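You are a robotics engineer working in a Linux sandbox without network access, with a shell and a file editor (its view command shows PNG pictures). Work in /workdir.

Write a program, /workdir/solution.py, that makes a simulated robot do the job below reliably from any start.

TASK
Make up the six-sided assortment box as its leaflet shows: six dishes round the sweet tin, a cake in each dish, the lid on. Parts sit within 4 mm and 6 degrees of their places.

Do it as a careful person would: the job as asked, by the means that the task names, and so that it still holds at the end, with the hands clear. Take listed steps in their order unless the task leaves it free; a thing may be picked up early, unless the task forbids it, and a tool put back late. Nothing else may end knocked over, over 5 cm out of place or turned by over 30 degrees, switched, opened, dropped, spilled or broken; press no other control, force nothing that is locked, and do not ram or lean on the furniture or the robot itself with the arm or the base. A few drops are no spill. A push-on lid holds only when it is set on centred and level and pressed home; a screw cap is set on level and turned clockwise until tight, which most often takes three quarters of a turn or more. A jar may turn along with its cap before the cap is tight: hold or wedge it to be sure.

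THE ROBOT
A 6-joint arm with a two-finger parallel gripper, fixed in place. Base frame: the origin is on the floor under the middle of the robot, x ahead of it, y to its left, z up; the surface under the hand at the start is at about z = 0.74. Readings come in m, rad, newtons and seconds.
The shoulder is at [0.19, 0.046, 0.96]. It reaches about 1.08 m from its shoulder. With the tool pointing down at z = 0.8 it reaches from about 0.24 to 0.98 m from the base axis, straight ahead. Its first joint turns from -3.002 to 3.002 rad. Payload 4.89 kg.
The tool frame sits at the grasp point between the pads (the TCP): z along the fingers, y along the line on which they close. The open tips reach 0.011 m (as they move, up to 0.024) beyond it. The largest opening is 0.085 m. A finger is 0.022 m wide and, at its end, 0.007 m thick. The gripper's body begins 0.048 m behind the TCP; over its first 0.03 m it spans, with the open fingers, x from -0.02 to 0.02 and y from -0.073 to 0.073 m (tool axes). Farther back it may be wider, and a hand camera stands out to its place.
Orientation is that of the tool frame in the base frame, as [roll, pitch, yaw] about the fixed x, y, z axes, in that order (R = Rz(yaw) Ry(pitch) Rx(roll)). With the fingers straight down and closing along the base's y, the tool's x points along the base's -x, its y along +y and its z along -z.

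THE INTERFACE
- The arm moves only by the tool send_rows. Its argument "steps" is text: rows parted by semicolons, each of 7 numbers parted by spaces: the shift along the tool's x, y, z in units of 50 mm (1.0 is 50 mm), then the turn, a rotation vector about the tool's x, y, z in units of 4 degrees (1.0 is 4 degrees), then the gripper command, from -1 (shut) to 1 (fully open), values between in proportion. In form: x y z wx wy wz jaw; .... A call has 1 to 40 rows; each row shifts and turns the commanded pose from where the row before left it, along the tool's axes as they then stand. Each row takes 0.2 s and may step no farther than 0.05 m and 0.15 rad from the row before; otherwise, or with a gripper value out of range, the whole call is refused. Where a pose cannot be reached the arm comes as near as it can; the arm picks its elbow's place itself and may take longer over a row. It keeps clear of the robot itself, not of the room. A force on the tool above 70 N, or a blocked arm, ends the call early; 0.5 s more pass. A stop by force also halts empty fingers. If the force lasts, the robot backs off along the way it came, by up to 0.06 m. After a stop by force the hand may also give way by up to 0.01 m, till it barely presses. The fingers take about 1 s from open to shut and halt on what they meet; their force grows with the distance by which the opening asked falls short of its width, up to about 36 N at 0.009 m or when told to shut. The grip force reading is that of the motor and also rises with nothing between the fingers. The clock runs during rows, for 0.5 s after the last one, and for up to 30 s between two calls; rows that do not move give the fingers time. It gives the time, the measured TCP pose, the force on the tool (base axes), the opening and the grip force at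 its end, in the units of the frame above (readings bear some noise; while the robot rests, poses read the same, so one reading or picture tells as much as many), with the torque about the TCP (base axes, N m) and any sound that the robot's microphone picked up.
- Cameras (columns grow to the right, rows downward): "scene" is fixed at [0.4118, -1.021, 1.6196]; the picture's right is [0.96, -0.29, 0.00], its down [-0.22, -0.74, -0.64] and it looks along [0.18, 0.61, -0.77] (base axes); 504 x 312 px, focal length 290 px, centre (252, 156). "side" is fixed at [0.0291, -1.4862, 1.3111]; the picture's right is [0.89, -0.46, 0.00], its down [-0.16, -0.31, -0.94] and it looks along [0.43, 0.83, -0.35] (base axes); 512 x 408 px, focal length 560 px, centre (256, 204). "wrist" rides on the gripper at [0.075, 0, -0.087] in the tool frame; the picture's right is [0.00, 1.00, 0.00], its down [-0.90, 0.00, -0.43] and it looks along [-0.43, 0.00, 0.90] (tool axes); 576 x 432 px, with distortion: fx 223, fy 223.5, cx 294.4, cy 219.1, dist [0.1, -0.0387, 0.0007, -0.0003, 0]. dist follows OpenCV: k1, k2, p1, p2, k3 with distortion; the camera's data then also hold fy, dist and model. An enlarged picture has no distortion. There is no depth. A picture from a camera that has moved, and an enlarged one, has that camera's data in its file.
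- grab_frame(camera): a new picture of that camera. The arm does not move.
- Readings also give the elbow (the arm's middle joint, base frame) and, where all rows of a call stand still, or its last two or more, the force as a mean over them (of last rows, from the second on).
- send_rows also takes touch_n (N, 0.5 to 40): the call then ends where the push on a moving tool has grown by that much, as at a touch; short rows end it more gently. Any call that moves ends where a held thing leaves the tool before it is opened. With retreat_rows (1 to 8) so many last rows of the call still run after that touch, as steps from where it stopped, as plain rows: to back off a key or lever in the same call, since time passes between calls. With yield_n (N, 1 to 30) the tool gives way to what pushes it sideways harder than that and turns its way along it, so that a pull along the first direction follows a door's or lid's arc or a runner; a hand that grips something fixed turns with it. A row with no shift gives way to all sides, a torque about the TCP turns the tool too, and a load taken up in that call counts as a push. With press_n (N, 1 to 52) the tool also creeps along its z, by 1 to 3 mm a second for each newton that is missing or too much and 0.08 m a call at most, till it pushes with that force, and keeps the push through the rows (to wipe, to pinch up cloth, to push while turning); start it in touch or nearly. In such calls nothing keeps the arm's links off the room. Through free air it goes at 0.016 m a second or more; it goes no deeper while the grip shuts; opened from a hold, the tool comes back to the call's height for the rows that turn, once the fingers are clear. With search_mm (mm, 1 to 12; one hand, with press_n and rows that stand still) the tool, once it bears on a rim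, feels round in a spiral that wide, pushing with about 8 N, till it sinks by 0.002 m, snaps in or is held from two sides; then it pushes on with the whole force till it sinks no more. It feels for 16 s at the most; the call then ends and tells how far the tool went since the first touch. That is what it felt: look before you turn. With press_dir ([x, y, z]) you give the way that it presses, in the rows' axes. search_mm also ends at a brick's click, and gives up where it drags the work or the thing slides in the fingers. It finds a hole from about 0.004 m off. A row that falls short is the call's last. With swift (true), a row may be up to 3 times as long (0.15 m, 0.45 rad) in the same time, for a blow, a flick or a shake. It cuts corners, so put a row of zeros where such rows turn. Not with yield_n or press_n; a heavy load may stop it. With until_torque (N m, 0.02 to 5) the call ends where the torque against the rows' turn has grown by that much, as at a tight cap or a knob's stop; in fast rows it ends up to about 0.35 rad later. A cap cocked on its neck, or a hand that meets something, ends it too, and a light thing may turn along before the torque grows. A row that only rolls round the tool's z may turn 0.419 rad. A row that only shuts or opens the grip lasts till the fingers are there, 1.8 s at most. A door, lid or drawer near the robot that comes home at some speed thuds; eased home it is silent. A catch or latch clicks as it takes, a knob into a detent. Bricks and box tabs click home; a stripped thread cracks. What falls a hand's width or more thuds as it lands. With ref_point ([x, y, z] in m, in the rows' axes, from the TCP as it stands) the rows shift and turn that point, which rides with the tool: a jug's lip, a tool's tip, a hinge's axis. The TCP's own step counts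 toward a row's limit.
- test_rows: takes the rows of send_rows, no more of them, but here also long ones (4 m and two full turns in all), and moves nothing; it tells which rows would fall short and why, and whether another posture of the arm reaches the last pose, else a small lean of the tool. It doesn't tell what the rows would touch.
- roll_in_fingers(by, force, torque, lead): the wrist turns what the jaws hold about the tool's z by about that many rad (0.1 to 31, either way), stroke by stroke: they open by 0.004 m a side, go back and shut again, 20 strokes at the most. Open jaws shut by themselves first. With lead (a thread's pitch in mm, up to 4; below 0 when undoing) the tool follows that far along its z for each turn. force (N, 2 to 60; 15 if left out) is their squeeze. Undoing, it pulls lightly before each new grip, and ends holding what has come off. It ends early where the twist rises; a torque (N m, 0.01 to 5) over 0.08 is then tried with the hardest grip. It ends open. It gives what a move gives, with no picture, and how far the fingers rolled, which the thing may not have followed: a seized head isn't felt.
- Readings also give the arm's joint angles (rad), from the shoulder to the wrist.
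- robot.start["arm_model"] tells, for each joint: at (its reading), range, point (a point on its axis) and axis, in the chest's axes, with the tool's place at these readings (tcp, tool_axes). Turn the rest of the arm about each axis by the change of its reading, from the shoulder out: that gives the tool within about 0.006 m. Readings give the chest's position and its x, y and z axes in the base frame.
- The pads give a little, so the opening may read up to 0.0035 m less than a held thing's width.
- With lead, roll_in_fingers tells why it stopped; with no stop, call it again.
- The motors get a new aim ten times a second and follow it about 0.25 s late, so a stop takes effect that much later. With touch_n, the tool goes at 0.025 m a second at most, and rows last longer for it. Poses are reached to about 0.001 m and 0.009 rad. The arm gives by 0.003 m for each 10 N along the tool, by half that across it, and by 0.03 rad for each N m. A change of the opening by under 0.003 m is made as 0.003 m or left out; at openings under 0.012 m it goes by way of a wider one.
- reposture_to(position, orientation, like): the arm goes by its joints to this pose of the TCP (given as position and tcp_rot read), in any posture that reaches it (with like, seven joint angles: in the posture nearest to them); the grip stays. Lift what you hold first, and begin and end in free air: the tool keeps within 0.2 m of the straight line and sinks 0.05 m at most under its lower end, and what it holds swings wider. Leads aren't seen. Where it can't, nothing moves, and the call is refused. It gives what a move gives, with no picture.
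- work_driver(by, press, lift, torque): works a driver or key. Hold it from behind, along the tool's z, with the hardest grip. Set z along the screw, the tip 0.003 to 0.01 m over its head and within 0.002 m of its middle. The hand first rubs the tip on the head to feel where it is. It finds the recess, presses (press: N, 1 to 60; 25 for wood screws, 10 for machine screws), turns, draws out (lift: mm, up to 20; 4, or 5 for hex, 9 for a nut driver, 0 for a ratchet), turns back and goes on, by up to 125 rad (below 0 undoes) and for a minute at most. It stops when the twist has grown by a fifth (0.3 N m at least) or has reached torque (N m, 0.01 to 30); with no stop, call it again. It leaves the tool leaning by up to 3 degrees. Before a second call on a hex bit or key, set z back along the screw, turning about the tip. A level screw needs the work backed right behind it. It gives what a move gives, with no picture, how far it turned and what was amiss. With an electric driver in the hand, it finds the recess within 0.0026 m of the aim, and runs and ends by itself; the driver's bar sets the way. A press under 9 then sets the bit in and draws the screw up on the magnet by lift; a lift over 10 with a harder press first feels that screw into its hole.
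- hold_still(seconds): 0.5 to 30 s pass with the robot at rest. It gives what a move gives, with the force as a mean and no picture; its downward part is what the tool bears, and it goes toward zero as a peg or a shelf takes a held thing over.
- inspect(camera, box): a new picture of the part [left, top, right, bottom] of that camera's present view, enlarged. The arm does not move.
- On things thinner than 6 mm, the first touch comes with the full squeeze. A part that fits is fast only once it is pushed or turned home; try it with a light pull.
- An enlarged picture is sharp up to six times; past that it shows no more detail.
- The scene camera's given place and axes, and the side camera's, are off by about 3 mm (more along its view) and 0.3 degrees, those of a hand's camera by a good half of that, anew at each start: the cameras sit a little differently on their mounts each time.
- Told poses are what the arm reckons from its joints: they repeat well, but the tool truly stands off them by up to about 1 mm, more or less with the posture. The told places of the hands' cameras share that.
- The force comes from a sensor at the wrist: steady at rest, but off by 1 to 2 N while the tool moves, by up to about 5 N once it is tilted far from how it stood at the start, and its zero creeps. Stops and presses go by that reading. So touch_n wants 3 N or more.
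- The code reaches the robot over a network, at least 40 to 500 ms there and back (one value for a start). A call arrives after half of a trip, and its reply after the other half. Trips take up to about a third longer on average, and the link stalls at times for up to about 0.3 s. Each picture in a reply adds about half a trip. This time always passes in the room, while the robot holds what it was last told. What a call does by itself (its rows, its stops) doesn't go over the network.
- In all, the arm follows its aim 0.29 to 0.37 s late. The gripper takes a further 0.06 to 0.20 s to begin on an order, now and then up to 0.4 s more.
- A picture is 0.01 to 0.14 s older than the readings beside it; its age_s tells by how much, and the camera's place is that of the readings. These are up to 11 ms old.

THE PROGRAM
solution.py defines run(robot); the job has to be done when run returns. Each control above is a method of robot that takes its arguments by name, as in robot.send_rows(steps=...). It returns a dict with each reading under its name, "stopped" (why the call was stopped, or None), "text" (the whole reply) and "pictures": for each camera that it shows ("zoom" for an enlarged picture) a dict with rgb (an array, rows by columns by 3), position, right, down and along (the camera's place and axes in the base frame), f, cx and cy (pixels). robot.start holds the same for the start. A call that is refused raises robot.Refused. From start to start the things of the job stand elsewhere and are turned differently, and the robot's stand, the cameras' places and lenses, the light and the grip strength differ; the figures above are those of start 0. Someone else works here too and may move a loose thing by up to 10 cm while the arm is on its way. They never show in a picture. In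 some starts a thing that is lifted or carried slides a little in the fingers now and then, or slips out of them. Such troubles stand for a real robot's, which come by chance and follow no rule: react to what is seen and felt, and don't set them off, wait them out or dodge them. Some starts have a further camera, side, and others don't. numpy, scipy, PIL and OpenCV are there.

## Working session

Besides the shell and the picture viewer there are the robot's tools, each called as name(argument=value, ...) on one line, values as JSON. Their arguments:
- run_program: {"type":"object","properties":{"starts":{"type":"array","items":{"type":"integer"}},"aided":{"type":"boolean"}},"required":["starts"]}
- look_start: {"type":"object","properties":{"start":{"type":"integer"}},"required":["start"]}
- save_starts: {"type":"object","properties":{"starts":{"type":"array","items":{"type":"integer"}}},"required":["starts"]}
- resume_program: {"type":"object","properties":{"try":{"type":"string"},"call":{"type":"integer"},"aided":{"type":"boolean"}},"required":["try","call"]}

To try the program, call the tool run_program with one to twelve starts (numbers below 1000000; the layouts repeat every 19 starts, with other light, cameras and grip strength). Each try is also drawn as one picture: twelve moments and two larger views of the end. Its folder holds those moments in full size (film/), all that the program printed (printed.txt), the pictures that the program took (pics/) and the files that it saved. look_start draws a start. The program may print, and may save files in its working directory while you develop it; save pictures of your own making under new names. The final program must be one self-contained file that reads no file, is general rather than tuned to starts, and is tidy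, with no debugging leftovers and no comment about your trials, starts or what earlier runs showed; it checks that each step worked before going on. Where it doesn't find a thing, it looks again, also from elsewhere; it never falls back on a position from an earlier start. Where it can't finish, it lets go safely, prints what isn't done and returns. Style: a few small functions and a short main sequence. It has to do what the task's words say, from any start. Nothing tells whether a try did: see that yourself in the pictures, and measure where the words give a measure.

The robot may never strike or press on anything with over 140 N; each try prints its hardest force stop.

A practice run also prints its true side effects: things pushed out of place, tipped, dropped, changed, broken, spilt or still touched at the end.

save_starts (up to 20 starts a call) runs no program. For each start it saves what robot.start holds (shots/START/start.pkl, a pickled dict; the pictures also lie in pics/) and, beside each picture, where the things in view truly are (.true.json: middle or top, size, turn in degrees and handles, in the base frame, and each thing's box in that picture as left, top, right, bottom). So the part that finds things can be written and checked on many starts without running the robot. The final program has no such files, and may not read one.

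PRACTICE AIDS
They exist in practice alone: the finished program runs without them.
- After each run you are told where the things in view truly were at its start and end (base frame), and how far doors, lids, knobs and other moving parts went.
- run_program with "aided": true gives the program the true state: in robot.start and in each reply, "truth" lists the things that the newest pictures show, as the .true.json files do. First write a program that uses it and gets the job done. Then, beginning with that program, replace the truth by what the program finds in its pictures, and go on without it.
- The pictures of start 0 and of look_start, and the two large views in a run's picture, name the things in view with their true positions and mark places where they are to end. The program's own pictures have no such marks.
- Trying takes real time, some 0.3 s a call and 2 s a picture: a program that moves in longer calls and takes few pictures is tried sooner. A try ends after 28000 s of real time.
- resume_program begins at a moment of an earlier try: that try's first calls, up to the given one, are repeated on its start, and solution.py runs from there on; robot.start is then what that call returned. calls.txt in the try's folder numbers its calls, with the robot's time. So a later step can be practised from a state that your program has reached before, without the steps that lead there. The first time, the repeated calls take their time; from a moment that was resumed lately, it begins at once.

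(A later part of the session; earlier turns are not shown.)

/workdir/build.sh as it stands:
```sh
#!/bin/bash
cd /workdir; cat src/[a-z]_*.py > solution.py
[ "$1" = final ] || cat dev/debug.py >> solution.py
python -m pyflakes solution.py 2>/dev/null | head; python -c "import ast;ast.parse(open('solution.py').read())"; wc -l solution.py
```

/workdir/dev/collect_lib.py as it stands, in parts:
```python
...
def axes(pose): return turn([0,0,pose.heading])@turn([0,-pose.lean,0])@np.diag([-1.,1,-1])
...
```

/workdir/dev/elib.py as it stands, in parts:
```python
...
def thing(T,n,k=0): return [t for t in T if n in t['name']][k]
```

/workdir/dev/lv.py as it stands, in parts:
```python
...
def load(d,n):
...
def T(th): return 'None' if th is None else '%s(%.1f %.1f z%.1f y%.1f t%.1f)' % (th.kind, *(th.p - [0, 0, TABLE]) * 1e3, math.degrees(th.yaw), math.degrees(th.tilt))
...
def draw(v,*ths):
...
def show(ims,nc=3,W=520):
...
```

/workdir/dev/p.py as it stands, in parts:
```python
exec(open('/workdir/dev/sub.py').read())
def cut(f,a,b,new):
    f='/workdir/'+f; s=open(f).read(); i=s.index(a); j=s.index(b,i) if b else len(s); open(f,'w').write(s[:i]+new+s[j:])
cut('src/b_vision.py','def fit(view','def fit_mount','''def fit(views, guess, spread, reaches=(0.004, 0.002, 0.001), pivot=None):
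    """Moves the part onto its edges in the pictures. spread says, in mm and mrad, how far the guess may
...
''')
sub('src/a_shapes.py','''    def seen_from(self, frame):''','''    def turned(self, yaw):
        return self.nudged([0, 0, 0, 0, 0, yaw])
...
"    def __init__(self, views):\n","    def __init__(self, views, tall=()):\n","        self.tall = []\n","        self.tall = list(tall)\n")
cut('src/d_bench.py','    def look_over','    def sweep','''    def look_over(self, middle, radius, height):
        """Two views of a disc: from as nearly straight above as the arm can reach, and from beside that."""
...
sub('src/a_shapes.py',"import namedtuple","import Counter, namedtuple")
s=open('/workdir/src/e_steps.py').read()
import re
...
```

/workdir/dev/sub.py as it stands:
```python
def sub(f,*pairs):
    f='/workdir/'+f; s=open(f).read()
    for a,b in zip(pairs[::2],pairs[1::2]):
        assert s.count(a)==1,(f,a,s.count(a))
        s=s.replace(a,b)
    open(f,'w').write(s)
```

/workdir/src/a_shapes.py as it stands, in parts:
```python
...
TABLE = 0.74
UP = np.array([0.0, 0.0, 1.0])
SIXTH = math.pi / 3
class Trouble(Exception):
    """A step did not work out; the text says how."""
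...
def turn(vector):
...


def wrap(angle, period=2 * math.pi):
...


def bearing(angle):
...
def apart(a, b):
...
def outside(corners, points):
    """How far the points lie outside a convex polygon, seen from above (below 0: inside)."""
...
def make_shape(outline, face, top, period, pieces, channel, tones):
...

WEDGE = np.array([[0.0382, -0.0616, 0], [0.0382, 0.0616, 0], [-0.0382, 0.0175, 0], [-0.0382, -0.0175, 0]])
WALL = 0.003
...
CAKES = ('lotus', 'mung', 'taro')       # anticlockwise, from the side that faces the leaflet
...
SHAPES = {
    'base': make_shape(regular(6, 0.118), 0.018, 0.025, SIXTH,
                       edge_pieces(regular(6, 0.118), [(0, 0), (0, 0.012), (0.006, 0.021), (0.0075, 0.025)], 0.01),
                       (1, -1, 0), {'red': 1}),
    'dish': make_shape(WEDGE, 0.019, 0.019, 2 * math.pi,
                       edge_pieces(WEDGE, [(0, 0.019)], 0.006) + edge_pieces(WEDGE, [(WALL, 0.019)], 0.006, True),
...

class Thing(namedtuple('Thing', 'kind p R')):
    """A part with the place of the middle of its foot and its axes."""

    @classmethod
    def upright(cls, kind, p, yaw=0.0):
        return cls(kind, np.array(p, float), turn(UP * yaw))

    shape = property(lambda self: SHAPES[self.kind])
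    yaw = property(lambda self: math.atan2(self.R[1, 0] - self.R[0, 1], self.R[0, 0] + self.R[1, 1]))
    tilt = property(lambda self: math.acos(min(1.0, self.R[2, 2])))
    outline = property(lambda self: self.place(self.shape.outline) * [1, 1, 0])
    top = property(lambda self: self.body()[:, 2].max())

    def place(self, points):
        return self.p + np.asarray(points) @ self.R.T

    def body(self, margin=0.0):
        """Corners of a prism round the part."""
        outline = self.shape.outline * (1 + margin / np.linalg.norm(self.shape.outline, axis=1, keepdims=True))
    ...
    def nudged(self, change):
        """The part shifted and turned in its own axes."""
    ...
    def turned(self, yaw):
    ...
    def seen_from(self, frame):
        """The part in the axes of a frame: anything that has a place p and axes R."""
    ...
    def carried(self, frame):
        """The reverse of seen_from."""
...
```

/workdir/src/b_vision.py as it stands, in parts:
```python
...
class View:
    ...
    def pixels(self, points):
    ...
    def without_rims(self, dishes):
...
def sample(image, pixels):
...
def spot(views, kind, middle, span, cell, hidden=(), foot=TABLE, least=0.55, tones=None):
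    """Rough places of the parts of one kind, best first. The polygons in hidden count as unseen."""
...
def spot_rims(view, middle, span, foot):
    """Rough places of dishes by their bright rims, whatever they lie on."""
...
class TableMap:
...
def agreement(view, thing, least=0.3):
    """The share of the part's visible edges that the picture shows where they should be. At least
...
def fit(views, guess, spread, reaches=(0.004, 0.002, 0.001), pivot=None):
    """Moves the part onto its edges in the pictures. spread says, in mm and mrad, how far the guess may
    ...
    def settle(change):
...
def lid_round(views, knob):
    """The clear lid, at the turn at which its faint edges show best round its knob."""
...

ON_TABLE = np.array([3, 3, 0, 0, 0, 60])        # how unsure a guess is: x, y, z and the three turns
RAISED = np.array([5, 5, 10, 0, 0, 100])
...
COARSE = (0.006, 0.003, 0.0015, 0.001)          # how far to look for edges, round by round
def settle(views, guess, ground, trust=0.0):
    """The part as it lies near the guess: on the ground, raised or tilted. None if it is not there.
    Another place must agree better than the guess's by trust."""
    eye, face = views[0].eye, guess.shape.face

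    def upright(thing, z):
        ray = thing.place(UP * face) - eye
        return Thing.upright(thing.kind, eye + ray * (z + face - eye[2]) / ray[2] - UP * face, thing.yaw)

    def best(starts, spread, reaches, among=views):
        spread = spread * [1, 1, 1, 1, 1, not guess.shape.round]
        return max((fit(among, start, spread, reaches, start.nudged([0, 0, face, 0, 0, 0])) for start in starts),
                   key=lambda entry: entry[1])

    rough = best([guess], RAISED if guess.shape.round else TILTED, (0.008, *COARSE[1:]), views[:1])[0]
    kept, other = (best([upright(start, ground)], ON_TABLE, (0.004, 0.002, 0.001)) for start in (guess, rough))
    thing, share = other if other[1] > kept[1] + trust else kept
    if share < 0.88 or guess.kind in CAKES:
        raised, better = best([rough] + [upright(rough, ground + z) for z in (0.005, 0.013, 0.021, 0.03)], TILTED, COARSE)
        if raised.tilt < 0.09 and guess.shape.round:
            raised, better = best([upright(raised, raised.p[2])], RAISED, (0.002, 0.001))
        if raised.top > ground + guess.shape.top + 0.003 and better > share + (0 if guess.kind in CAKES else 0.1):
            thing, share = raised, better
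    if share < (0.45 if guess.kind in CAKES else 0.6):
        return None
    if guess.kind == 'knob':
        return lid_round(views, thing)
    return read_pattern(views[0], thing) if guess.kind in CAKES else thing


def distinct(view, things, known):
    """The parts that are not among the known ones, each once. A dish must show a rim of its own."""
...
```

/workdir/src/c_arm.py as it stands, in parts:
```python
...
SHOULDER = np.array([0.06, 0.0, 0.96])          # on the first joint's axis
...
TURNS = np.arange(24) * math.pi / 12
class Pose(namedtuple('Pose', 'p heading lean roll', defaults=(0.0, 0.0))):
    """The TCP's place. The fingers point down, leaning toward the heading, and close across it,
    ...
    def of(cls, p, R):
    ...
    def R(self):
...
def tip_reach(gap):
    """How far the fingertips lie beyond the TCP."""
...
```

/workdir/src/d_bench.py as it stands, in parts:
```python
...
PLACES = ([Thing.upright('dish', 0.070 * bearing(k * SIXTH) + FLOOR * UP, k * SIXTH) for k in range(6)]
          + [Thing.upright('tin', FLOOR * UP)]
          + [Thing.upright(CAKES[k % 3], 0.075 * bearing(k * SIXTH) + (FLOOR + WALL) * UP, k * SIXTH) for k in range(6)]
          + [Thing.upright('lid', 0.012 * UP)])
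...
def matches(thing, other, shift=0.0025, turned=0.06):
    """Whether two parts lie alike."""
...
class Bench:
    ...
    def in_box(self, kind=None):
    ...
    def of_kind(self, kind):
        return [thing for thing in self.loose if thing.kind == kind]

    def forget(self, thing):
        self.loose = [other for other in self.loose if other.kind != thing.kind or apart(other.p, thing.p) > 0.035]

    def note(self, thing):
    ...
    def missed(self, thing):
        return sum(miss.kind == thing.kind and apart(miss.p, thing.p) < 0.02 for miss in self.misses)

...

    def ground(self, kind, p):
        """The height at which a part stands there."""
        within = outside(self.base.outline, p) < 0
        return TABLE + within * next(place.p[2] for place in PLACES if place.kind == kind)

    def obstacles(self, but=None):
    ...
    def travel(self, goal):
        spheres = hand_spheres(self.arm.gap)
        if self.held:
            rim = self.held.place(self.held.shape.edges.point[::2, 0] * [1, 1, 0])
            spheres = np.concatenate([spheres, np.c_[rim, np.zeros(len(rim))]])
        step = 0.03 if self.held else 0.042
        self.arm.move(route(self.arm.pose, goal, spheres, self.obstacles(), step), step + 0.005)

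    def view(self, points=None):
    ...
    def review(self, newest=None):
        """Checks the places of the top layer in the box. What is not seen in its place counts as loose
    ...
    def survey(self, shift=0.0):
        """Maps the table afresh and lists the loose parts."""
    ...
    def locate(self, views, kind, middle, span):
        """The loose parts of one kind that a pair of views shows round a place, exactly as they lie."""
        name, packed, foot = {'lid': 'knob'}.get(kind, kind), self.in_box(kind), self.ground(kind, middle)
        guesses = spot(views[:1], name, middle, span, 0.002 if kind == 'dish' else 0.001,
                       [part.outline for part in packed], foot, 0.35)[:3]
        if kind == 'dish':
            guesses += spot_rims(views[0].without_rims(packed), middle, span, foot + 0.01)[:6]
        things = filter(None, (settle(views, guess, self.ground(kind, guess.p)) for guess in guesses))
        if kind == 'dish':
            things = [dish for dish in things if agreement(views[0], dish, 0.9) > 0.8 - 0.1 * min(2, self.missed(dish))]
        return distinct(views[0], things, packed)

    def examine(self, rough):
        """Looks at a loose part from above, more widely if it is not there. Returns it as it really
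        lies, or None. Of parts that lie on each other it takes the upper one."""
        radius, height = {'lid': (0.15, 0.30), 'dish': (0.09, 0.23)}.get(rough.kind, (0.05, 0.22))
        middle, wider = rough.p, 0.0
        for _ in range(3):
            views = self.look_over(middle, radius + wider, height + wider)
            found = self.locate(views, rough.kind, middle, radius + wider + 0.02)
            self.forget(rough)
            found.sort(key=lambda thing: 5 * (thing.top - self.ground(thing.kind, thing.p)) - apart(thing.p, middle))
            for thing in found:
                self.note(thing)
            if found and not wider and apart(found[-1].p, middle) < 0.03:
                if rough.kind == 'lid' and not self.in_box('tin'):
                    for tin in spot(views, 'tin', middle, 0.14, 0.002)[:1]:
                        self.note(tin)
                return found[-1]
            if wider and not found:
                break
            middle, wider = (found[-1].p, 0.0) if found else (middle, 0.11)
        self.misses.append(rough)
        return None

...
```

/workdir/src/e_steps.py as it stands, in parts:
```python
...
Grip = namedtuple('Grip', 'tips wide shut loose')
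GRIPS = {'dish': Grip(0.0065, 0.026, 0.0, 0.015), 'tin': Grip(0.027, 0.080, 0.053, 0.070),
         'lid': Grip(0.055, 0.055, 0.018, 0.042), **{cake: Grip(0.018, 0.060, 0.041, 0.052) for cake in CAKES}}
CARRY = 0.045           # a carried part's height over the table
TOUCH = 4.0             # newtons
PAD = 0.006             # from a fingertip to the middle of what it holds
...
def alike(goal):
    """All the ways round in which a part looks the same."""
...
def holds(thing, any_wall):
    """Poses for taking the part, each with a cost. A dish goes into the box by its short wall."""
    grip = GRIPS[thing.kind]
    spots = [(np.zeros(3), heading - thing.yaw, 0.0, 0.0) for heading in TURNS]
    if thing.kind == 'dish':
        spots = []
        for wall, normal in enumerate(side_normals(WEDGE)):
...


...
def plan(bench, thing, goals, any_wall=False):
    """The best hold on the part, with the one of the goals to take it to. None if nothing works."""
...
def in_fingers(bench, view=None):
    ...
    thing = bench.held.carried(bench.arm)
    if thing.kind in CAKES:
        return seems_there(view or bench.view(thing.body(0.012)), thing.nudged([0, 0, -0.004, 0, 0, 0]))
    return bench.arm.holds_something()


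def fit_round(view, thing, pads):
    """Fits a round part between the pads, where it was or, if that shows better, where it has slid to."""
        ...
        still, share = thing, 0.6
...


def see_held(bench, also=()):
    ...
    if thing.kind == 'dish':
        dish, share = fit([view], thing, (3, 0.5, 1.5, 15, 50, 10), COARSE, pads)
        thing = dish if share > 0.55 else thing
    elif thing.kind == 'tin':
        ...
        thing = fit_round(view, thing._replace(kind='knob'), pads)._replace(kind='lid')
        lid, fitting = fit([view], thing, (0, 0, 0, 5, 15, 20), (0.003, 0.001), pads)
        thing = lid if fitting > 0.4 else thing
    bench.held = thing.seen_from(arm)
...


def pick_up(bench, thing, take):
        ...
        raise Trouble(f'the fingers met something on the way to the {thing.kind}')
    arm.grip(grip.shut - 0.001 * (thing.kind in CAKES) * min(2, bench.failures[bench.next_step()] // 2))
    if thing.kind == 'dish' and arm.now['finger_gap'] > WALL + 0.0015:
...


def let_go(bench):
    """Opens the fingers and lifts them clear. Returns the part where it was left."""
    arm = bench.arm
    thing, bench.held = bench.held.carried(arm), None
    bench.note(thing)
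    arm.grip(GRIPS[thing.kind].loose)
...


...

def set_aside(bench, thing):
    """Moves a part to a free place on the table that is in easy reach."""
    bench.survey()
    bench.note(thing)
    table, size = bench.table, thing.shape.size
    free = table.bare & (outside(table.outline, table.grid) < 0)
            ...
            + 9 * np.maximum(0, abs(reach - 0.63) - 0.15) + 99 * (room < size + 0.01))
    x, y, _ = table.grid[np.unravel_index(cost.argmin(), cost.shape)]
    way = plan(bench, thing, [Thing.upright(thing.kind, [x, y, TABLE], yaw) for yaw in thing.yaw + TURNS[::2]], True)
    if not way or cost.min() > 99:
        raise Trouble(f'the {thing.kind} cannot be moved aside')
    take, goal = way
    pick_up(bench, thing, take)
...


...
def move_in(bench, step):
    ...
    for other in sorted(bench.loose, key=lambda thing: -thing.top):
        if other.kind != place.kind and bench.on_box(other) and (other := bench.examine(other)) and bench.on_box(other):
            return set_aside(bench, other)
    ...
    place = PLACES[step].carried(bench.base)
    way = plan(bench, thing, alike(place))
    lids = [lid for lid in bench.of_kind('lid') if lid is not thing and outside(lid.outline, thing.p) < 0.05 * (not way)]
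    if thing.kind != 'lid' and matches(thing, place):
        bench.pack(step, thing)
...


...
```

View /workdir/dev/z.png

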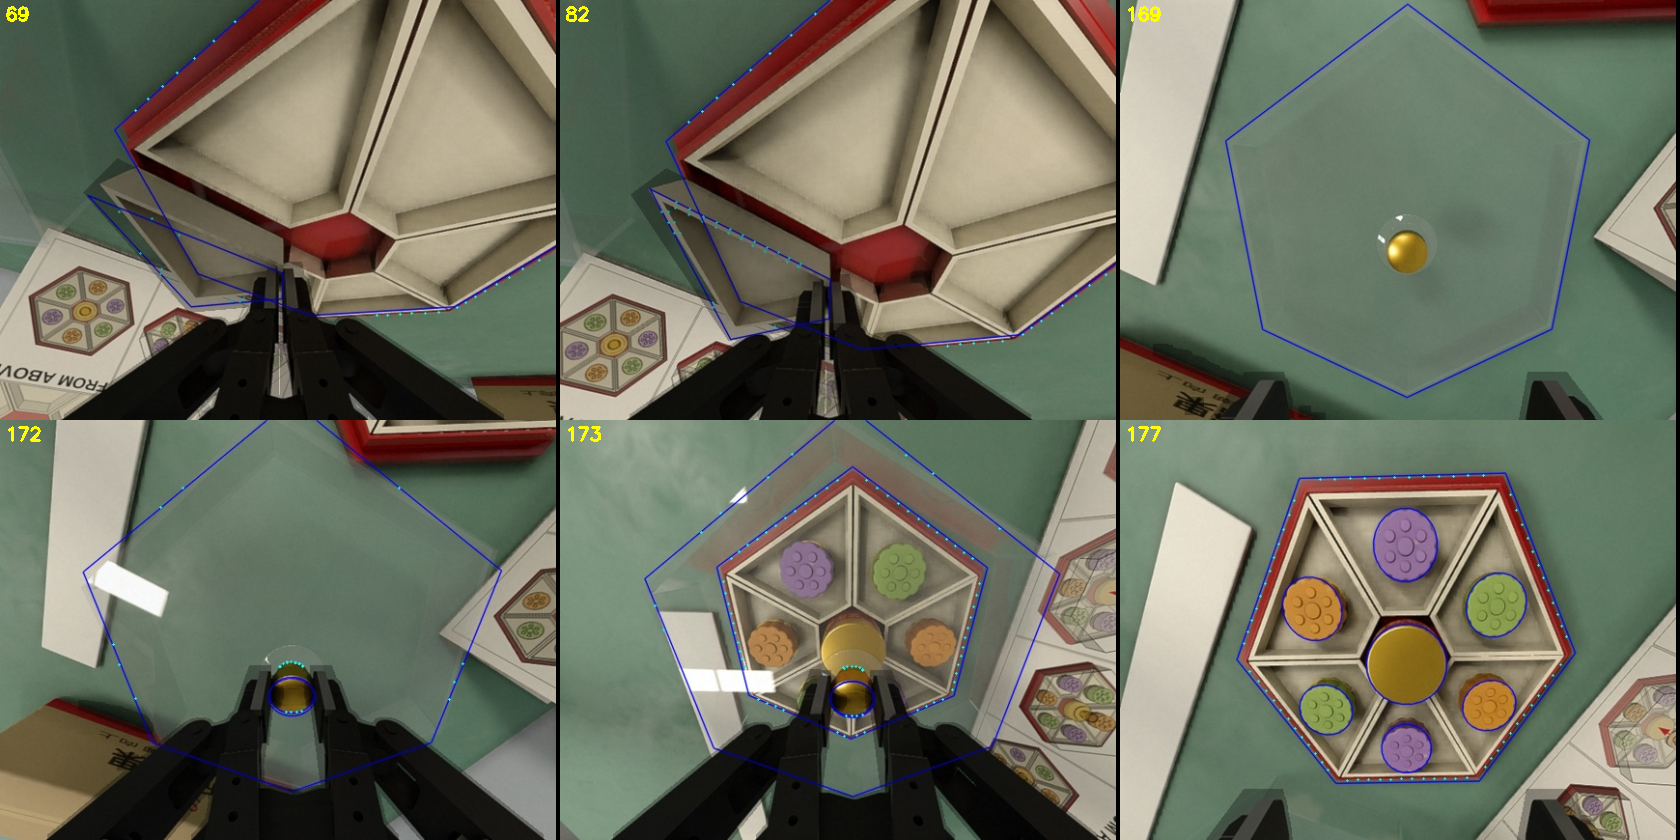

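```bash
cd /workdir && cat > dev/t5.py <<'EOF'
exec(open('/workdir/dev/lv.py').read())
import re
Fr=namedtuple('Fr','p R')
# held dishes that fitted badly, in all runs
for d in sorted(glob.glob('/workdir/runs/02[3-9]_start*')):
    for m in re.finditer(r'fit#(\d+) see_held dish\S+ [^q]*q(0\.[0-5])',open(d+'/log.txt').read()):
        v,e=load(d.split('/')[-1],int(m[1])); arm=Fr(e['p'],e['R']); th=e['held'].carried(arm)
        pads=Thing('pads',arm.p+arm.R[:,2]*(tip_reach(0)-PAD),arm.R); res=[]
        for dx,dz,ry in itertools.product((-.005,0,.005),(0,.005),(-.2,-.1,0,.1,.2)):
            st=th.seen_from(pads).carried(pads.nudged([dx,0,dz,0,ry,0]))
            f,q=fit([v],st,(3,.5,3,15,50,10),COARSE,pads); res.append((q,len(res),f,(dx,dz,ry)))
        q,_,f,s=max(res); a,b=th.seen_from(pads),f.seen_from(pads); R=b.R@a.R.T
        print(d[-11:],m[1],'q%.2f'%q,'shift',(b.p-R@a.p)*1e3,'rot',np.degrees(Rotation.from_matrix(R).as_rotvec()),'lean %.2f'%Pose.of(*arm).lean,'ok from',[(int(r[3][0]*1e3),int(r[3][1]*1e3),r[3][2]) for r in res if r[0]>q-.05][:30] if q>.55 else '')
EOF
OMP_NUM_THREADS=1 python dev/t5.py | cut -c1-420
```

```text
023_start32 17 q0.47 shift [-0.9 -0.1  6.1] rot [  0.6 -14.   -0.6] lean 0.01 ok from 
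024_start20 50 q0.38 shift [0.8 0.  1.6] rot [-0.2 -1.2  0.1] lean 0.61 ok from 
024_start28 27 q0.39 shift [-0.1 -0.1  1.3] rot [ 0.2 13.7  0.1] lean -0.01 ok from 
024_start28 28 q0.59 shift [-6.5 -0.2  2.5] rot [-0.  -4.2  0.4] lean -0.00 ok from [(-5, 0, -0.1), (-5, 5, -0.1)]
024_start28 37 q0.39 shift [-3.  -0.1  7.5] rot [ 0.1 12.1  0.1] lean -0.00 ok from 
024_start28 42 q0.45 shift [-8.6 -0.2  7.7] rot [ 0.4  0.9 -0.2] lean -0.01 ok from 
024_start28 47 q0.41 shift [-8.4 -0.2  7.8] rot [ 0.4  1.4 -0.1] lean -0.01 ok from 
024_start28 52 q0.40 shift [-8.2 -0.1  6.7] rot [ 0.3 -0.1  0.1] lean -0.01 ok from 
024_start28 57 q0.35 shift [-7.  -0.2  4.1] rot [ 0.5 -1.3  0.3] lean -0.01 ok from 
024_start28 58 q0.65 shift [-6.9 -0.3  5.4] rot [ 0.4 -3.8  0.3] lean 0.01 ok from [(-5, 0, -0.1), (-5, 5, -0.1), (-5, 5, 0)]
024_start28 65 q0.40 shift [-7.  -0.1  5.9] rot [ 0.1 -0.3  0.1] lean -0.01 ok from 
024_start28 66 q0.52 shift [-5.4  0.   4.2] rot [-0.3 -4.   0.3] lean 0.00 ok from 
024_start28 70 q0.42 shift [-7.8 -0.2  7.7] rot [ 0.4 -0.   0.1] lean -0.01 ok from 
024_start28 75 q0.39 shift [-2.8 -0.1  6.8] rot [ 0.2 12.2  0.2] lean -0.01 ok from 
024_start28 76 q1.00 shift [ 2.3  0.3 -6.8] rot [-1.2 -3.4  0.4] lean 0.01 ok from [(0, 0, -0.1)]
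024_start30 46 q1.00 shift [-0.8  0.4  9.2] rot [-0.9  1.1  0.8] lean 0.01 ok from [(-5, 0, -0.2), (-5, 5, -0.2), (-5, 5, -0.1), (0, 0, -0.2), (0, 0, -0.1), (0, 0, 0.1), (0, 5, -0.2), (0, 5, -0.1), (0, 5, 0), (0, 5, 0.1), (0, 5, 0.2), (5, 0, -0.2), (5, 0, -0.1), (5, 0, 0.1), (5, 0, 0.2), (5, 5, -0.1), (5, 5, 0), (5, 5, 0.1), (5, 5, 0.2)]
026_start21 25 q0.95 shift [-0.  -0.2  6.8] rot [ 0.7  0.7 -0.5] lean 0.12 ok from [(-5, 0, -0.2), (-5, 5, -0.2), (-5, 5, -0.1), (0, 0, -0.2), (0, 0, -0.1), (0, 5, -0.2), (0, 5, -0.1), (0, 5, 0), (0, 5, 0.1), (5, 0, -0.1), (5, 0, 0), (5, 0, 0.1), (5, 0, 0.2), (5, 5, 0), (5, 5, 0.1), (5, 5, 0.2)]
026_start24 69 q0.74 shift [2.7 0.3 5.4] rot [-0.9  1.8  0.4] lean 0.48 ok from [(0, 5, 0), (5, 0, 0), (5, 5, -0.1), (5, 5, 0), (5, 5, 0.1)]
026_start24 82 q0.85 shift [1.6 0.2 4.8] rot [-1.   0.5  0.2] lean 0.36 ok from [(-5, 5, -0.2), (-5, 5, -0.1), (0, 5, -0.2), (0, 5, -0.1), (0, 5, 0), (5, 0, -0.1), (5, 0, 0), (5, 0, 0.1), (5, 5, -0.1), (5, 5, 0), (5, 5, 0.1)]
```

```bash
cd /workdir && cat > dev/t6.py <<'EOF'
exec(open('/workdir/dev/lv.py').read())
import re
Fr=namedtuple('Fr','p R')
for d in sorted(glob.glob('/workdir/runs/02[3-9]_start*')):
    out=[]
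    for m in re.finditer(r'fit#(\d+) see_held lid\S+ [^q]*q([01]\.\d\d)',open(d+'/log.txt').read()):
        v,e=load(d.split('/')[-1],int(m[1])); arm=Fr(e['p'],e['R']); th=e['held'].carried(arm)
        pads=Thing('pads',arm.p+arm.R[:,2]*(tip_reach(.018)-PAD),arm.R)
        th=fit_round(v,th._replace(kind='knob'),pads)._replace(kind='lid')
        sc=[]
        for y in np.radians(np.arange(-12,13,2)):
            f,q=fit([v],th.turned(y),(0,0,0,5,15,20),(0.003,0.001),pads); sc.append((q,math.degrees(wrap(f.yaw-th.yaw))))
        q,y=max(sc); far=max([a for a,b in sc if abs(b-y)>2.5])
        l=lid_round([v],th._replace(kind='knob'))
        out.append('#%s was%s: %.2f@%.1f (%.2f) lr%.1f'%(m[1],m[2],q,y,far,math.degrees(wrap(l.yaw-th.yaw,SIXTH))))
    print(d[-11:],' | '.join(out[:5]))
EOF
OMP_NUM_THREADS=1 python dev/t6.py | cut -c1-260
```

```text
023_start25 #91 was0.47: 0.47@-0.1 (0.30) lr-0.6 | #92 was0.57: 0.67@0.3 (0.33) lr0.2 | #93 was0.33: 0.45@1.5 (0.43) lr1.7 | #94 was0.37: 0.47@-0.5 (0.39) lr-2.8 | #95 was0.20: 0.55@1.4 (0.50) lr0.4
023_start29 #125 was0.58: 0.63@1.5 (0.41) lr0.2 | #126 was0.35: 0.44@-1.4 (0.34) lr-1.8
023_start30 #54 was0.44: 0.50@2.2 (0.31) lr-2.2 | #55 was0.67: 0.67@0.3 (0.40) lr0.0 | #94 was0.70: 0.70@-0.3 (0.31) lr-0.2 | #95 was0.53: 0.59@1.8 (0.21) lr1.8
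023_start31 #91 was0.00: 0.73@0.9 (0.30) lr0.8 | #92 was0.03: 0.77@1.1 (0.45) lr1.0 | #130 was0.70: 0.67@-0.4 (0.50) lr-0.9 | #131 was0.50: 0.46@0.2 (0.46) lr0.2
023_start32 #60 was0.50: 0.58@-1.6 (0.32) lr-0.8 | #61 was0.87: 0.90@-1.0 (0.37) lr-0.5 | #112 was0.66: 0.69@0.6 (0.52) lr1.3 | #113 was0.42: 0.42@1.2 (0.37) lr5.7
023_start33 #54 was0.50: 0.57@1.0 (0.21) lr0.4 | #55 was0.11: 0.81@-4.5 (0.35) lr-4.5 | #98 was0.58: 0.62@1.2 (0.46) lr-0.5 | #99 was0.37: 0.40@-2.1 (0.33) lr-2.0
023_start34 #95 was0.38: 0.45@1.4 (0.35) lr-0.1 | #96 was0.46: 0.42@1.5 (0.38) lr6.0
023_start35 #65 was0.37: 0.37@0.2 (0.24) lr1.3 | #66 was0.72: 0.79@1.9 (0.37) lr2.0 | #109 was0.39: 0.39@2.6 (0.37) lr1.8 | #110 was0.37: 0.39@3.7 (0.37) lr0.8
023_start36 #96 was0.59: 0.59@0.2 (0.33) lr0.5 | #97 was0.50: 0.50@0.2 (0.29) lr-0.0
023_start37 #90 was0.34: 0.33@3.5 (0.33) lr1.9 | #91 was0.31: 0.59@2.4 (0.30) lr1.9
024_start20 #77 was0.48: 0.48@0.4 (0.15) lr1.5
024_start28 
024_start30 #68 was0.30: 0.31@-6.6 (0.30) lr-1.1 | #82 was0.10: 0.30@3.6 (0.17) lr-25.3 | #83 was0.13: 0.23@3.5 (0.13) lr-3.4 | #155 was0.63: 0.65@-1.5 (0.41) lr-0.7 | #160 was0.11: 0.18@4.1 (0.17) lr4.6
024_start33 #79 was0.54: 0.54@-0.0 (0.37) lr-0.2
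024_start35 #101 was0.17: 0.30@-2.6 (0.21) lr-2.2
024_start37 #75 was0.16: 0.23@9.4 (0.21) lr14.1
025_start20 
025_start28 
025_start33 #139 was0.61: 0.62@-0.5 (0.37) lr0.3 | #203 was0.04: 0.11@8.1 (0.11) lr-11.3 | #204 was0.05: 0.13@7.9 (0.09) lr-23.7
025_start35 #125 was0.59: 0.59@0.8 (0.33) lr0.1 | #126 was0.42: 0.54@-1.8 (0.37) lr-1.9 | #239 was0.42: 0.42@-0.2 (0.27) lr-2.3 | #249 was0.36: 0.36@0.2 (0.19) lr0.3 | #250 was0.32: 0.32@-0.0 (0.29) lr-7.6
025_start37 #143 was0.16: 0.23@9.4 (0.22) lr14.4 | #144 was0.42: 0.42@-0.2 (0.28) lr-0.3 | #219 was0.77: 0.87@-1.1 (0.36) lr-0.6 | #235 was0.17: 0.25@-7.9 (0.17) lr-9.9 | #251 was0.35: 0.38@-1.6 (0.33) lr-2.1
026_start19 #72 was0.12: 0.18@-2.0 (0.15) lr-6.2 | #73 was0.24: 0.38@1.7 (0.29) lr4.8 | #138 was0.78: 0.78@-0.3 (0.46) lr-0.2 | #139 was0.37: 0.40@-1.7 (0.23) lr-1.3
026_start20 #85 was0.57: 0.57@-0.0 (0.29) lr0.9 | #86 was0.60: 0.60@-0.4 (0.39) lr-0.6 | #143 was0.38: 0.40@-4.2 (0.38) lr-4.1 | #144 was0.43: 0.43@-0.1 (0.27) lr-0.5
026_start21 #92 was0.62: 0.62@0.0 (0.45) lr-0.6 | #93 was0.62: 0.72@-1.4 (0.59) lr-0.1 | #150 was0.73: 0.73@-0.0 (0.41) lr1.4 | #151 was0.46: 0.46@0.0 (0.41) lr6.0
026_start22 #120 was0.62: 0.62@-0.1 (0.26) lr-0.1 | #121 was0.50: 0.50@0.2 (0.29) lr-1.4
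026_start23 #86 was0.38: 0.38@1.4 (0.27) lr-4.1 | #87 was0.47: 0.47@0.4 (0.36) lr-1.1 | #158 was0.62: 0.62@-0.7 (0.39) lr-0.2 | #159 was0.41: 0.41@1.8 (0.39) lr-5.1
026_start24 #172 was0.21: 0.70@4.7 (0.22) lr4.8 | #173 was0.17: 0.35@3.9 (0.27) lr5.9 | #174 was0.23: 0.30@7.7 (0.27) lr6.4 | #175 was0.17: 0.43@4.0 (0.27) lr6.2 | #176 was0.30: 0.30@0.3 (0.28) lr4.5
026_start26 #131 was0.67: 0.67@0.5 (0.38) lr0.7 | #132 was0.37: 0.37@-0.2 (0.27) lr5.8
026_start27 #26 was0.16: 0.31@-1.4 (0.23) lr-1.3 | #27 was0.12: 0.25@2.4 (0.16) lr2.7 | #175 was0.50: 0.52@-1.1 (0.21) lr-0.6 | #176 was0.53: 0.53@-0.6 (0.42) lr-5.6
026_start28 #133 was0.65: 0.65@0.0 (0.32) lr1.1 | #134 was0.60: 0.60@-0.1 (0.33) lr-0.6
026_start37 #85 was0.28: 0.31@-2.6 (0.28) lr5.3 | #86 was0.62: 0.62@0.2 (0.31) lr-0.6 | #157 was0.64: 0.64@0.7 (0.46) lr0.8 | #158 was0.56: 0.70@-1.7 (0.32) lr-1.3
```

```bash
cd /workdir && cat > /tmp/e2.py <<'EOF'
exec(open('/workdir/dev/sub.py').read())
sub('src/b_vision.py', "better > share + (0 if guess.kind in CAKES else 0.1)", "better > share + (trust if guess.kind in CAKES else 0.1)")
sub('src/e_steps.py',
'''def fit_round(view, thing, pads):''','''def fit_held(view, guesses, spread, reaches, pads, trust):
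    """The best fit from several guesses. The others must agree better than the first by trust."""
    fits = [fit([view], guess, spread, reaches, pads) for guess in guesses]
    return max(fits, key=lambda entry: entry[1] + trust * (entry is fits[0]))


def fit_round(view, thing, pads):''',
'''        dish, share = fit([view], thing, (3, 0.5, 1.5, 15, 50, 10), COARSE, pads)
''','''        guesses = [thing._replace(p=thing.p - UP * slide) for slide in (0, 0.005, 0.01)]
        dish, share = fit_held(view, guesses, (3, 0.5, 1.5, 15, 50, 10), COARSE, pads, 0.1)
''',
'''        lid, fitting = fit([view], thing, (0, 0, 0, 5, 15, 20), (0.003, 0.001), pads)
''','''        guesses = [thing.turned(yaw) for yaw in (0, -0.08, 0.08)]
        lid, fitting = fit_held(view, guesses, (0, 0, 0, 5, 15, 20), (0.003, 0.001), pads, 0.3)
''')
EOF
python /tmp/e2.py; python - <<'EOF'
exec(open('/workdir/dev/lv.py').read())
ims=[np.uint8(load('019_start20',n)[0].rgb) for n in (113,114)]+[np.uint8(load('025_start28',n)[0].rgb) for n in (528,529,530,531)]
show(ims,3,520)
v,e=load('025_start28',528); tr=e['truth']; tr=tr['things'] if isinstance(tr,dict) else tr
print([t for t in tr if 'tin' in t['name']])
EOF
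```

```text
[{'name': 'round sweet tin', 'centre': [0.774, -0.311, 0.768], 'size': [0.058, 0.058, 0.044], 'yaw': 162.0, 'tilt': 91, 'foot_top_z': [0.729, 0.808]}]
```

View /workdir/dev/z.png

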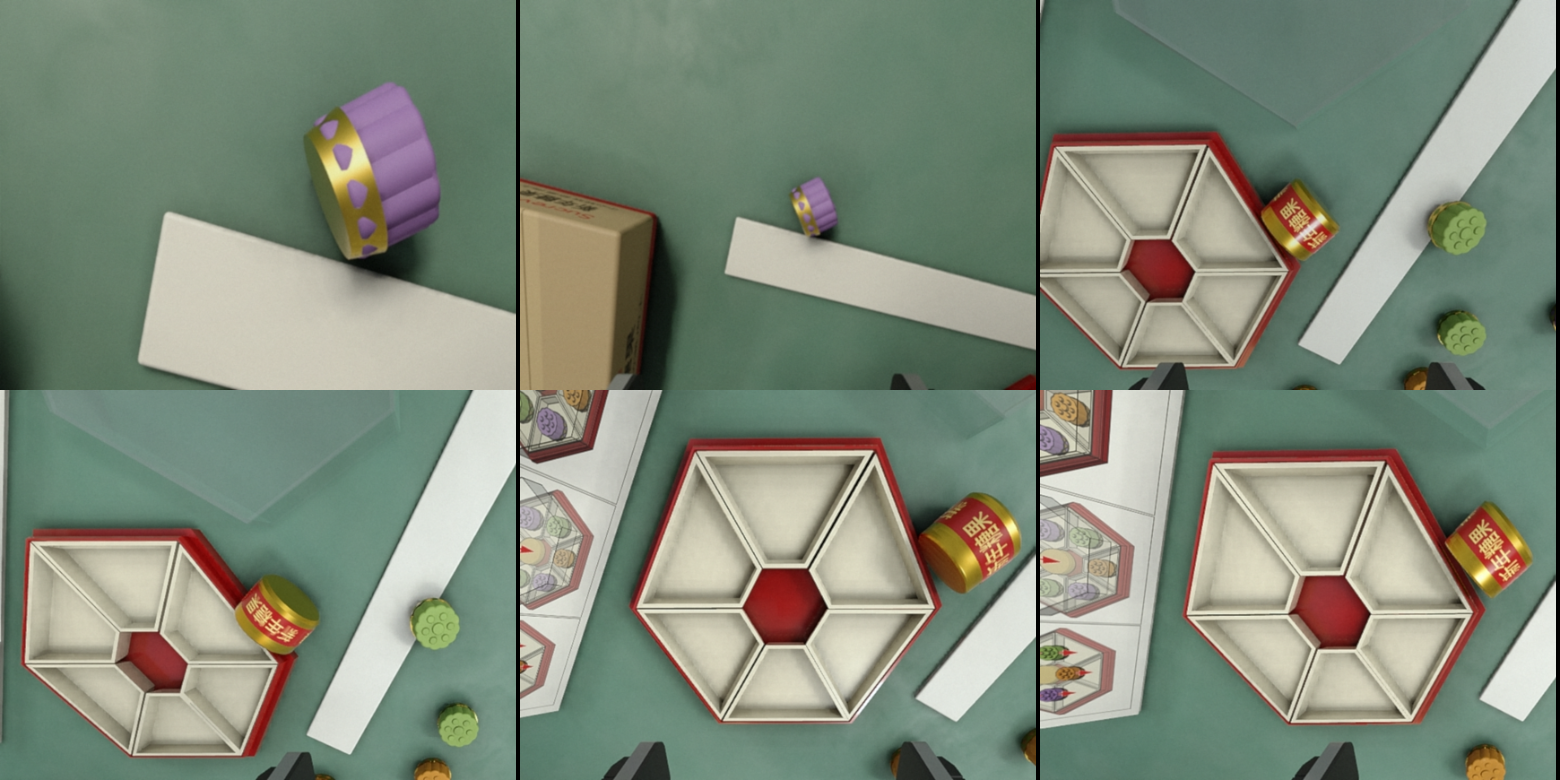

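```bash
cd /workdir && cat > /tmp/e3.py <<'EOF'
exec(open('/workdir/dev/sub.py').read())
sub('src/a_shapes.py',
'''WEDGE = np.array(''','''def lying_shape(shape, ends):
    """A round part on its side, with its top toward +x. Only the given ends, and the flanks near them, show."""
    radius, half, step = shape.size, shape.top / 2, 0.004
    arc = radius * bearing(np.linspace(-0.6, 0.6, 7))
    pieces = [([(end * x, side * y, radius + z) for y, z, _ in arc], (0, side, 0), (step, 0, 0))
              for end in ends for side in (-1, 1) for x in np.arange(0, half - step / 2, step)]
    pieces += [([(end * half, y, radius + math.sqrt(radius ** 2 - y ** 2) * rise) for rise in np.linspace(-1, 1, 7)],
                (end, 0, 0), (0, step, 0)) for end in ends for y in np.linspace(-0.7, 0.7, 8) * radius]
    outline = np.array([[1, -1, 0], [1, 1, 0], [-1, 1, 0], [-1, -1, 0]]) * [half, radius, 0]
    tones = {**shape.tones, 'gold': 1, 'veiled gold': 1, 'red': len(ends) - 1, 'pale': 0, 'grey': 0, 'carton': 0}
    return make_shape(outline, radius, 2 * radius, math.pi, pieces, shape.channel, tones)


WEDGE = np.array(''',
'''}


class Thing(''','''}
SHAPES.update({f'lying {name}': lying_shape(SHAPES[name], (1,) if name in CAKES else (1, -1)) for name in ('tin', *CAKES)})


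class Thing(''',
'''    shape = property(lambda self: SHAPES[self.kind])
''','''    shape = property(lambda self: SHAPES[self.kind])
    name = property(lambda self: self.kind.split()[-1])
    lying = property(lambda self: self.kind != self.name)
''')
sub('src/b_vision.py',
'''        spread = spread * [1, 1, 1, 1, 1, not guess.shape.round]
''','''        spread = spread * [1, 1, 1, not guess.lying, 1, not guess.shape.round]
''',
'''    if share < (0.45 if guess.kind in CAKES else 0.6):
        return None
''','''    if share < (0.45 if guess.kind in CAKES else 0.6) or guess.lying and not right_way_round(views[0], thing):
        return None
''',
'''ON_TABLE = np.array''','''def right_way_round(view, thing):
    """Whether the colours along a lying part's back fit its ends: the tin's lid is gold, and so is a cake's cup."""
    half, radius, _ = thing.shape.outline[1]
    arc = radius * bearing(np.linspace(1, math.pi - 1, 15))
    mask = view.mask({'red': -1} if thing.name == 'tin' else {thing.name: 1})
    top, foot = (sample(mask, view.pixels(thing.place([[(end * half, y, radius + z) for y, z, _ in arc]]))).mean()
                 for end in (0.72, -0.72))
    return top > foot + 0.25


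ON_TABLE = np.array''')
sub('src/d_bench.py',
"if thing.kind == kind]\n\n    def forget", "if thing.name == kind]\n\n    def forget",
"if other.kind != thing.kind or apart(other.p, thing.p) > 0.035]", "if other.name != thing.name or apart(other.p, thing.p) > 0.035]",
"miss.kind == thing.kind and", "miss.name == thing.name and",
'''    def ground(self, kind, p):
        """The height at which a part stands there."""
        within = outside(self.base.outline, p) < 0
        return TABLE + within * next(place.p[2] for place in PLACES if place.kind == kind)
''','''    def ground(self, kind, p):
        """The height at which a part stands there."""
        within = outside(self.base.outline, p) < 0
        return TABLE + within * next(place.p[2] for place in PLACES if kind.endswith(place.kind))
''',
'''            rim = self.held.place(self.held.shape.edges.point[::2, 0] * [1, 1, 0])
''','''            rim = np.concatenate([self.held.place(self.held.shape.edges.point[::2, 0] * [1, 1, 0]), self.held.body()])
''',
'''        guesses = spot(views[:1], name, middle, span, 0.002 if kind == 'dish' else 0.001,
                       [part.outline for part in packed], foot, 0.35)[:3]
        if kind == 'dish':
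            guesses += spot_rims(views[0].without_rims(packed), middle, span, foot + 0.01)[:6]
        things = filter(None, (settle(views, guess, self.ground(kind, guess.p)) for guess in guesses))
        if kind == 'dish':
            things = [dish for dish in things if agreement(views[0], dish, 0.9) > 0.8 - 0.1 * min(2, self.missed(dish))]
        return distinct(views[0], things, packed)
''','''
        def spotted(name, cell):
            return spot(views[:1], name, middle, span, cell, [part.outline for part in packed], foot, 0.35)[:3]

        def settled(guesses):
            return [thing for guess in guesses if (thing := settle(views, guess, self.ground(kind, guess.p)))]

        if kind == 'dish':
            guesses = spotted(kind, 0.002) + spot_rims(views[0].without_rims(packed), middle, span, foot + 0.01)[:6]
            things = [dish for dish in settled(guesses)
                      if agreement(views[0], dish, 0.9) > 0.8 - 0.1 * min(2, self.missed(dish))]
        else:
            things = distinct(views[0], settled(spotted('knob' if kind == 'lid' else kind, 0.001)), packed)
        if not things and f'lying {kind}' in SHAPES:
            things = settled(guess.turned(yaw) for guess in spotted(f'lying {kind}', 0.002) for yaw in (0, math.pi))
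        return distinct(views[0], things, packed)
''',
"        name, packed, foot = {'lid': 'knob'}.get(kind, kind), self.in_box(kind), self.ground(kind, middle)\n",
"        packed, foot = self.in_box(kind), self.ground(kind, middle)\n",
"found = self.locate(views, rough.kind, middle,", "found = self.locate(views, rough.name, middle,",
)
sub('src/e_steps.py',
'''         'lid': Grip(0.055, 0.055, 0.018, 0.042), **{cake: Grip(0.018, 0.060, 0.041, 0.052) for cake in CAKES}}
''','''         'lid': Grip(0.055, 0.055, 0.018, 0.042), **{cake: Grip(0.018, 0.060, 0.041, 0.052) for cake in CAKES}}
GRIPS.update({f'lying {name}': GRIPS[name]._replace(tips=SHAPES[name].size - 0.01) for name in ('tin', *CAKES)})
''',
'''    spots = [(np.zeros(3), heading - thing.yaw, 0.0, 0.0) for heading in TURNS]
''','''    spots = [(np.zeros(3), heading, 0.0, 0.0) for heading in ((0, math.pi) if thing.lying else TURNS - thing.yaw)]
''',
'''    if thing.kind in CAKES:
        return seems_there''','''    if thing.name in CAKES:
        return seems_there''',
"0.001 * (thing.kind in CAKES)", "0.001 * (thing.name in CAKES)",
'''def set_aside(bench, thing):
    """Moves a part to a free place on the table that is in easy reach."""
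    bench.survey()
    bench.note(thing)
    table''','''def free_place(bench, thing):
    """A place for the part on the table that is near, has room and is in easy reach."""
    bench.survey()
    bench.note(thing)
    table''',
'''    x, y, _ = table.grid[np.unravel_index(cost.argmin(), cost.shape)]
    way = plan(bench, thing, [Thing.upright(thing.kind, [x, y, TABLE], yaw) for yaw in thing.yaw + TURNS[::2]], True)
    if not way or cost.min() > 99:
        raise Trouble(f'the {thing.kind} cannot be moved aside')
''','''    if cost.min() > 99:
        raise Trouble(f'there is no room to set the {thing.kind} aside')
    return np.array([*table.grid[np.unravel_index(cost.argmin(), cost.shape)][:2], TABLE])


def on_end(goal, rise):
    """A lying part with its top end raised by this angle, far enough for it to drop on its foot."""
    half, radius, _ = goal.shape.outline[1]
    R = goal.R @ turn([0, -rise, 0])
    return Thing(goal.kind, goal.p + UP * (half * math.sin(rise) + radius * math.cos(rise)) - R[:, 2] * radius, R)


def set_aside(bench, thing):
    """Moves a part to a free place. One that lies on its side is stood up, or else turned so that it can be."""
    place = free_place(bench, thing)
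    goals = [Thing.upright(thing.kind, place, yaw) for yaw in thing.yaw + TURNS[::2]]
    choices = [goals]
    if thing.lying:
        choices = [[on_end(goal, rise) for goal in goals] for rise in (1.3, 1.0)]
        choices.append([goal for goal in goals if goal.R[:, 0] @ (SHOULDER - place) > 0.2])
    way = next(filter(None, (plan(bench, thing, goals, True) for goals in choices)), None)
    if not way:
        raise Trouble(f'the {thing.kind} cannot be moved aside')
''',
'''    let_go(bench)
    bench.review()
''','''    let_go(bench)
    if thing.lying:
        bench.note(Thing.upright(thing.name, place))
    bench.review()
''',
'''        if other.kind != place.kind and bench.on_box''','''        if other.name != place.kind and bench.on_box''',
'''    way = plan(bench, thing, alike(place))
''','''    way = None if thing.lying else plan(bench, thing, alike(place))
''',
"    if thing.kind != 'lid' and matches(thing, place):", "    if thing.kind == place.kind != 'lid' and matches(thing, place):")
EOF
python /tmp/e3.py && ./build.sh && cat > dev/t7.py <<'EOF'
exec(open('/workdir/dev/lv.py').read())
ims=[]
for run,ns,kind,mid in (('019_start20',(113,),'taro',None),('019_start20',(114,),'taro',None),('025_start28',(528,529),'tin',[.78,-.3,.74]),('025_start28',(530,531),'tin',[.78,-.3,.74]),('025_start28',(576,577),'tin',[.78,-.3,.74]),('025_start28',(578,579),'tin',[.78,-.3,.74])):
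    vs=[load(run,n)[0] for n in ns]; v=vs[0]
    if mid is None:
        ray=v.axes@[*((np.array(v.rgb.shape[1::-1])/2-v.middle)/v.f),1]; mid=v.eye+ray*(TABLE-v.eye[2])/ray[2]
    t0=time.time(); gs=spot(vs[:1],'lying '+kind,mid,.15,.002,[],TABLE,.35)[:3]; out=[]
    for g in gs:
        for y in (0,math.pi):
            th=settle(vs,g.turned(y),TABLE); print(run,ns,T(g.turned(y)),'->',T(th),th and round(agreement(v,th),2))
            if th: out.append(th)
    print(time.time()-t0); ims.append(draw(v,*out))
show(ims,3,520)
EOF
OMP_NUM_THREADS=1 python dev/t7.py
```

```text
1406 solution.py
019_start20 (113,) lying taro(525.0 -268.9 z0.0 y125.0 t0.0) -> lying taro(528.3 -273.4 z0.0 y129.4 t0.0) 0.94
019_start20 (113,) lying taro(525.0 -268.9 z0.0 y-55.0 t0.0) -> None None
0.25069499015808105
019_start20 (114,) lying taro(527.2 -270.5 z0.0 y130.0 t0.0) -> lying taro(527.9 -272.6 z0.0 y129.3 t0.0) 1.0
019_start20 (114,) lying taro(527.2 -270.5 z0.0 y-50.0 t0.0) -> None None
0.23661303520202637
025_start28 (528, 529) lying tin(866.0 -206.0 z0.0 y35.0 t0.0) -> None None
025_start28 (528, 529) lying tin(866.0 -206.0 z0.0 y-145.0 t0.0) -> None None
025_start28 (528, 529) lying tin(790.0 -310.0 z0.0 y160.0 t0.0) -> None None
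025_start28 (528, 529) lying tin(790.0 -310.0 z0.0 y-20.0 t0.0) -> None None
0.6218299865722656
025_start28 (530, 531) lying tin(872.0 -200.0 z0.0 y30.0 t0.0) -> None None
025_start28 (530, 531) lying tin(872.0 -200.0 z0.0 y-150.0 t0.0) -> None None
025_start28 (530, 531) lying tin(780.0 -296.0 z0.0 y65.0 t0.0) -> None None
025_start28 (530, 531) lying tin(780.0 -296.0 z0.0 y-115.0 t0.0) -> None None
0.6383025646209717
025_start28 (576, 577) lying tin(774.0 -312.0 z0.0 y70.0 t0.0) -> None None
025_start28 (576, 577) lying tin(774.0 -312.0 z0.0 y-110.0 t0.0) -> None None
0.5247716903686523
025_start28 (578, 579) lying tin(866.0 -206.0 z0.0 y35.0 t0.0) -> None None
025_start28 (578, 579) lying tin(866.0 -206.0 z0.0 y-145.0 t0.0) -> None None
025_start28 (578, 579) lying tin(790.0 -310.0 z0.0 y160.0 t0.0) -> None None
025_start28 (578, 579) lying tin(790.0 -310.0 z0.0 y-20.0 t0.0) -> None None
0.6255252361297607
```

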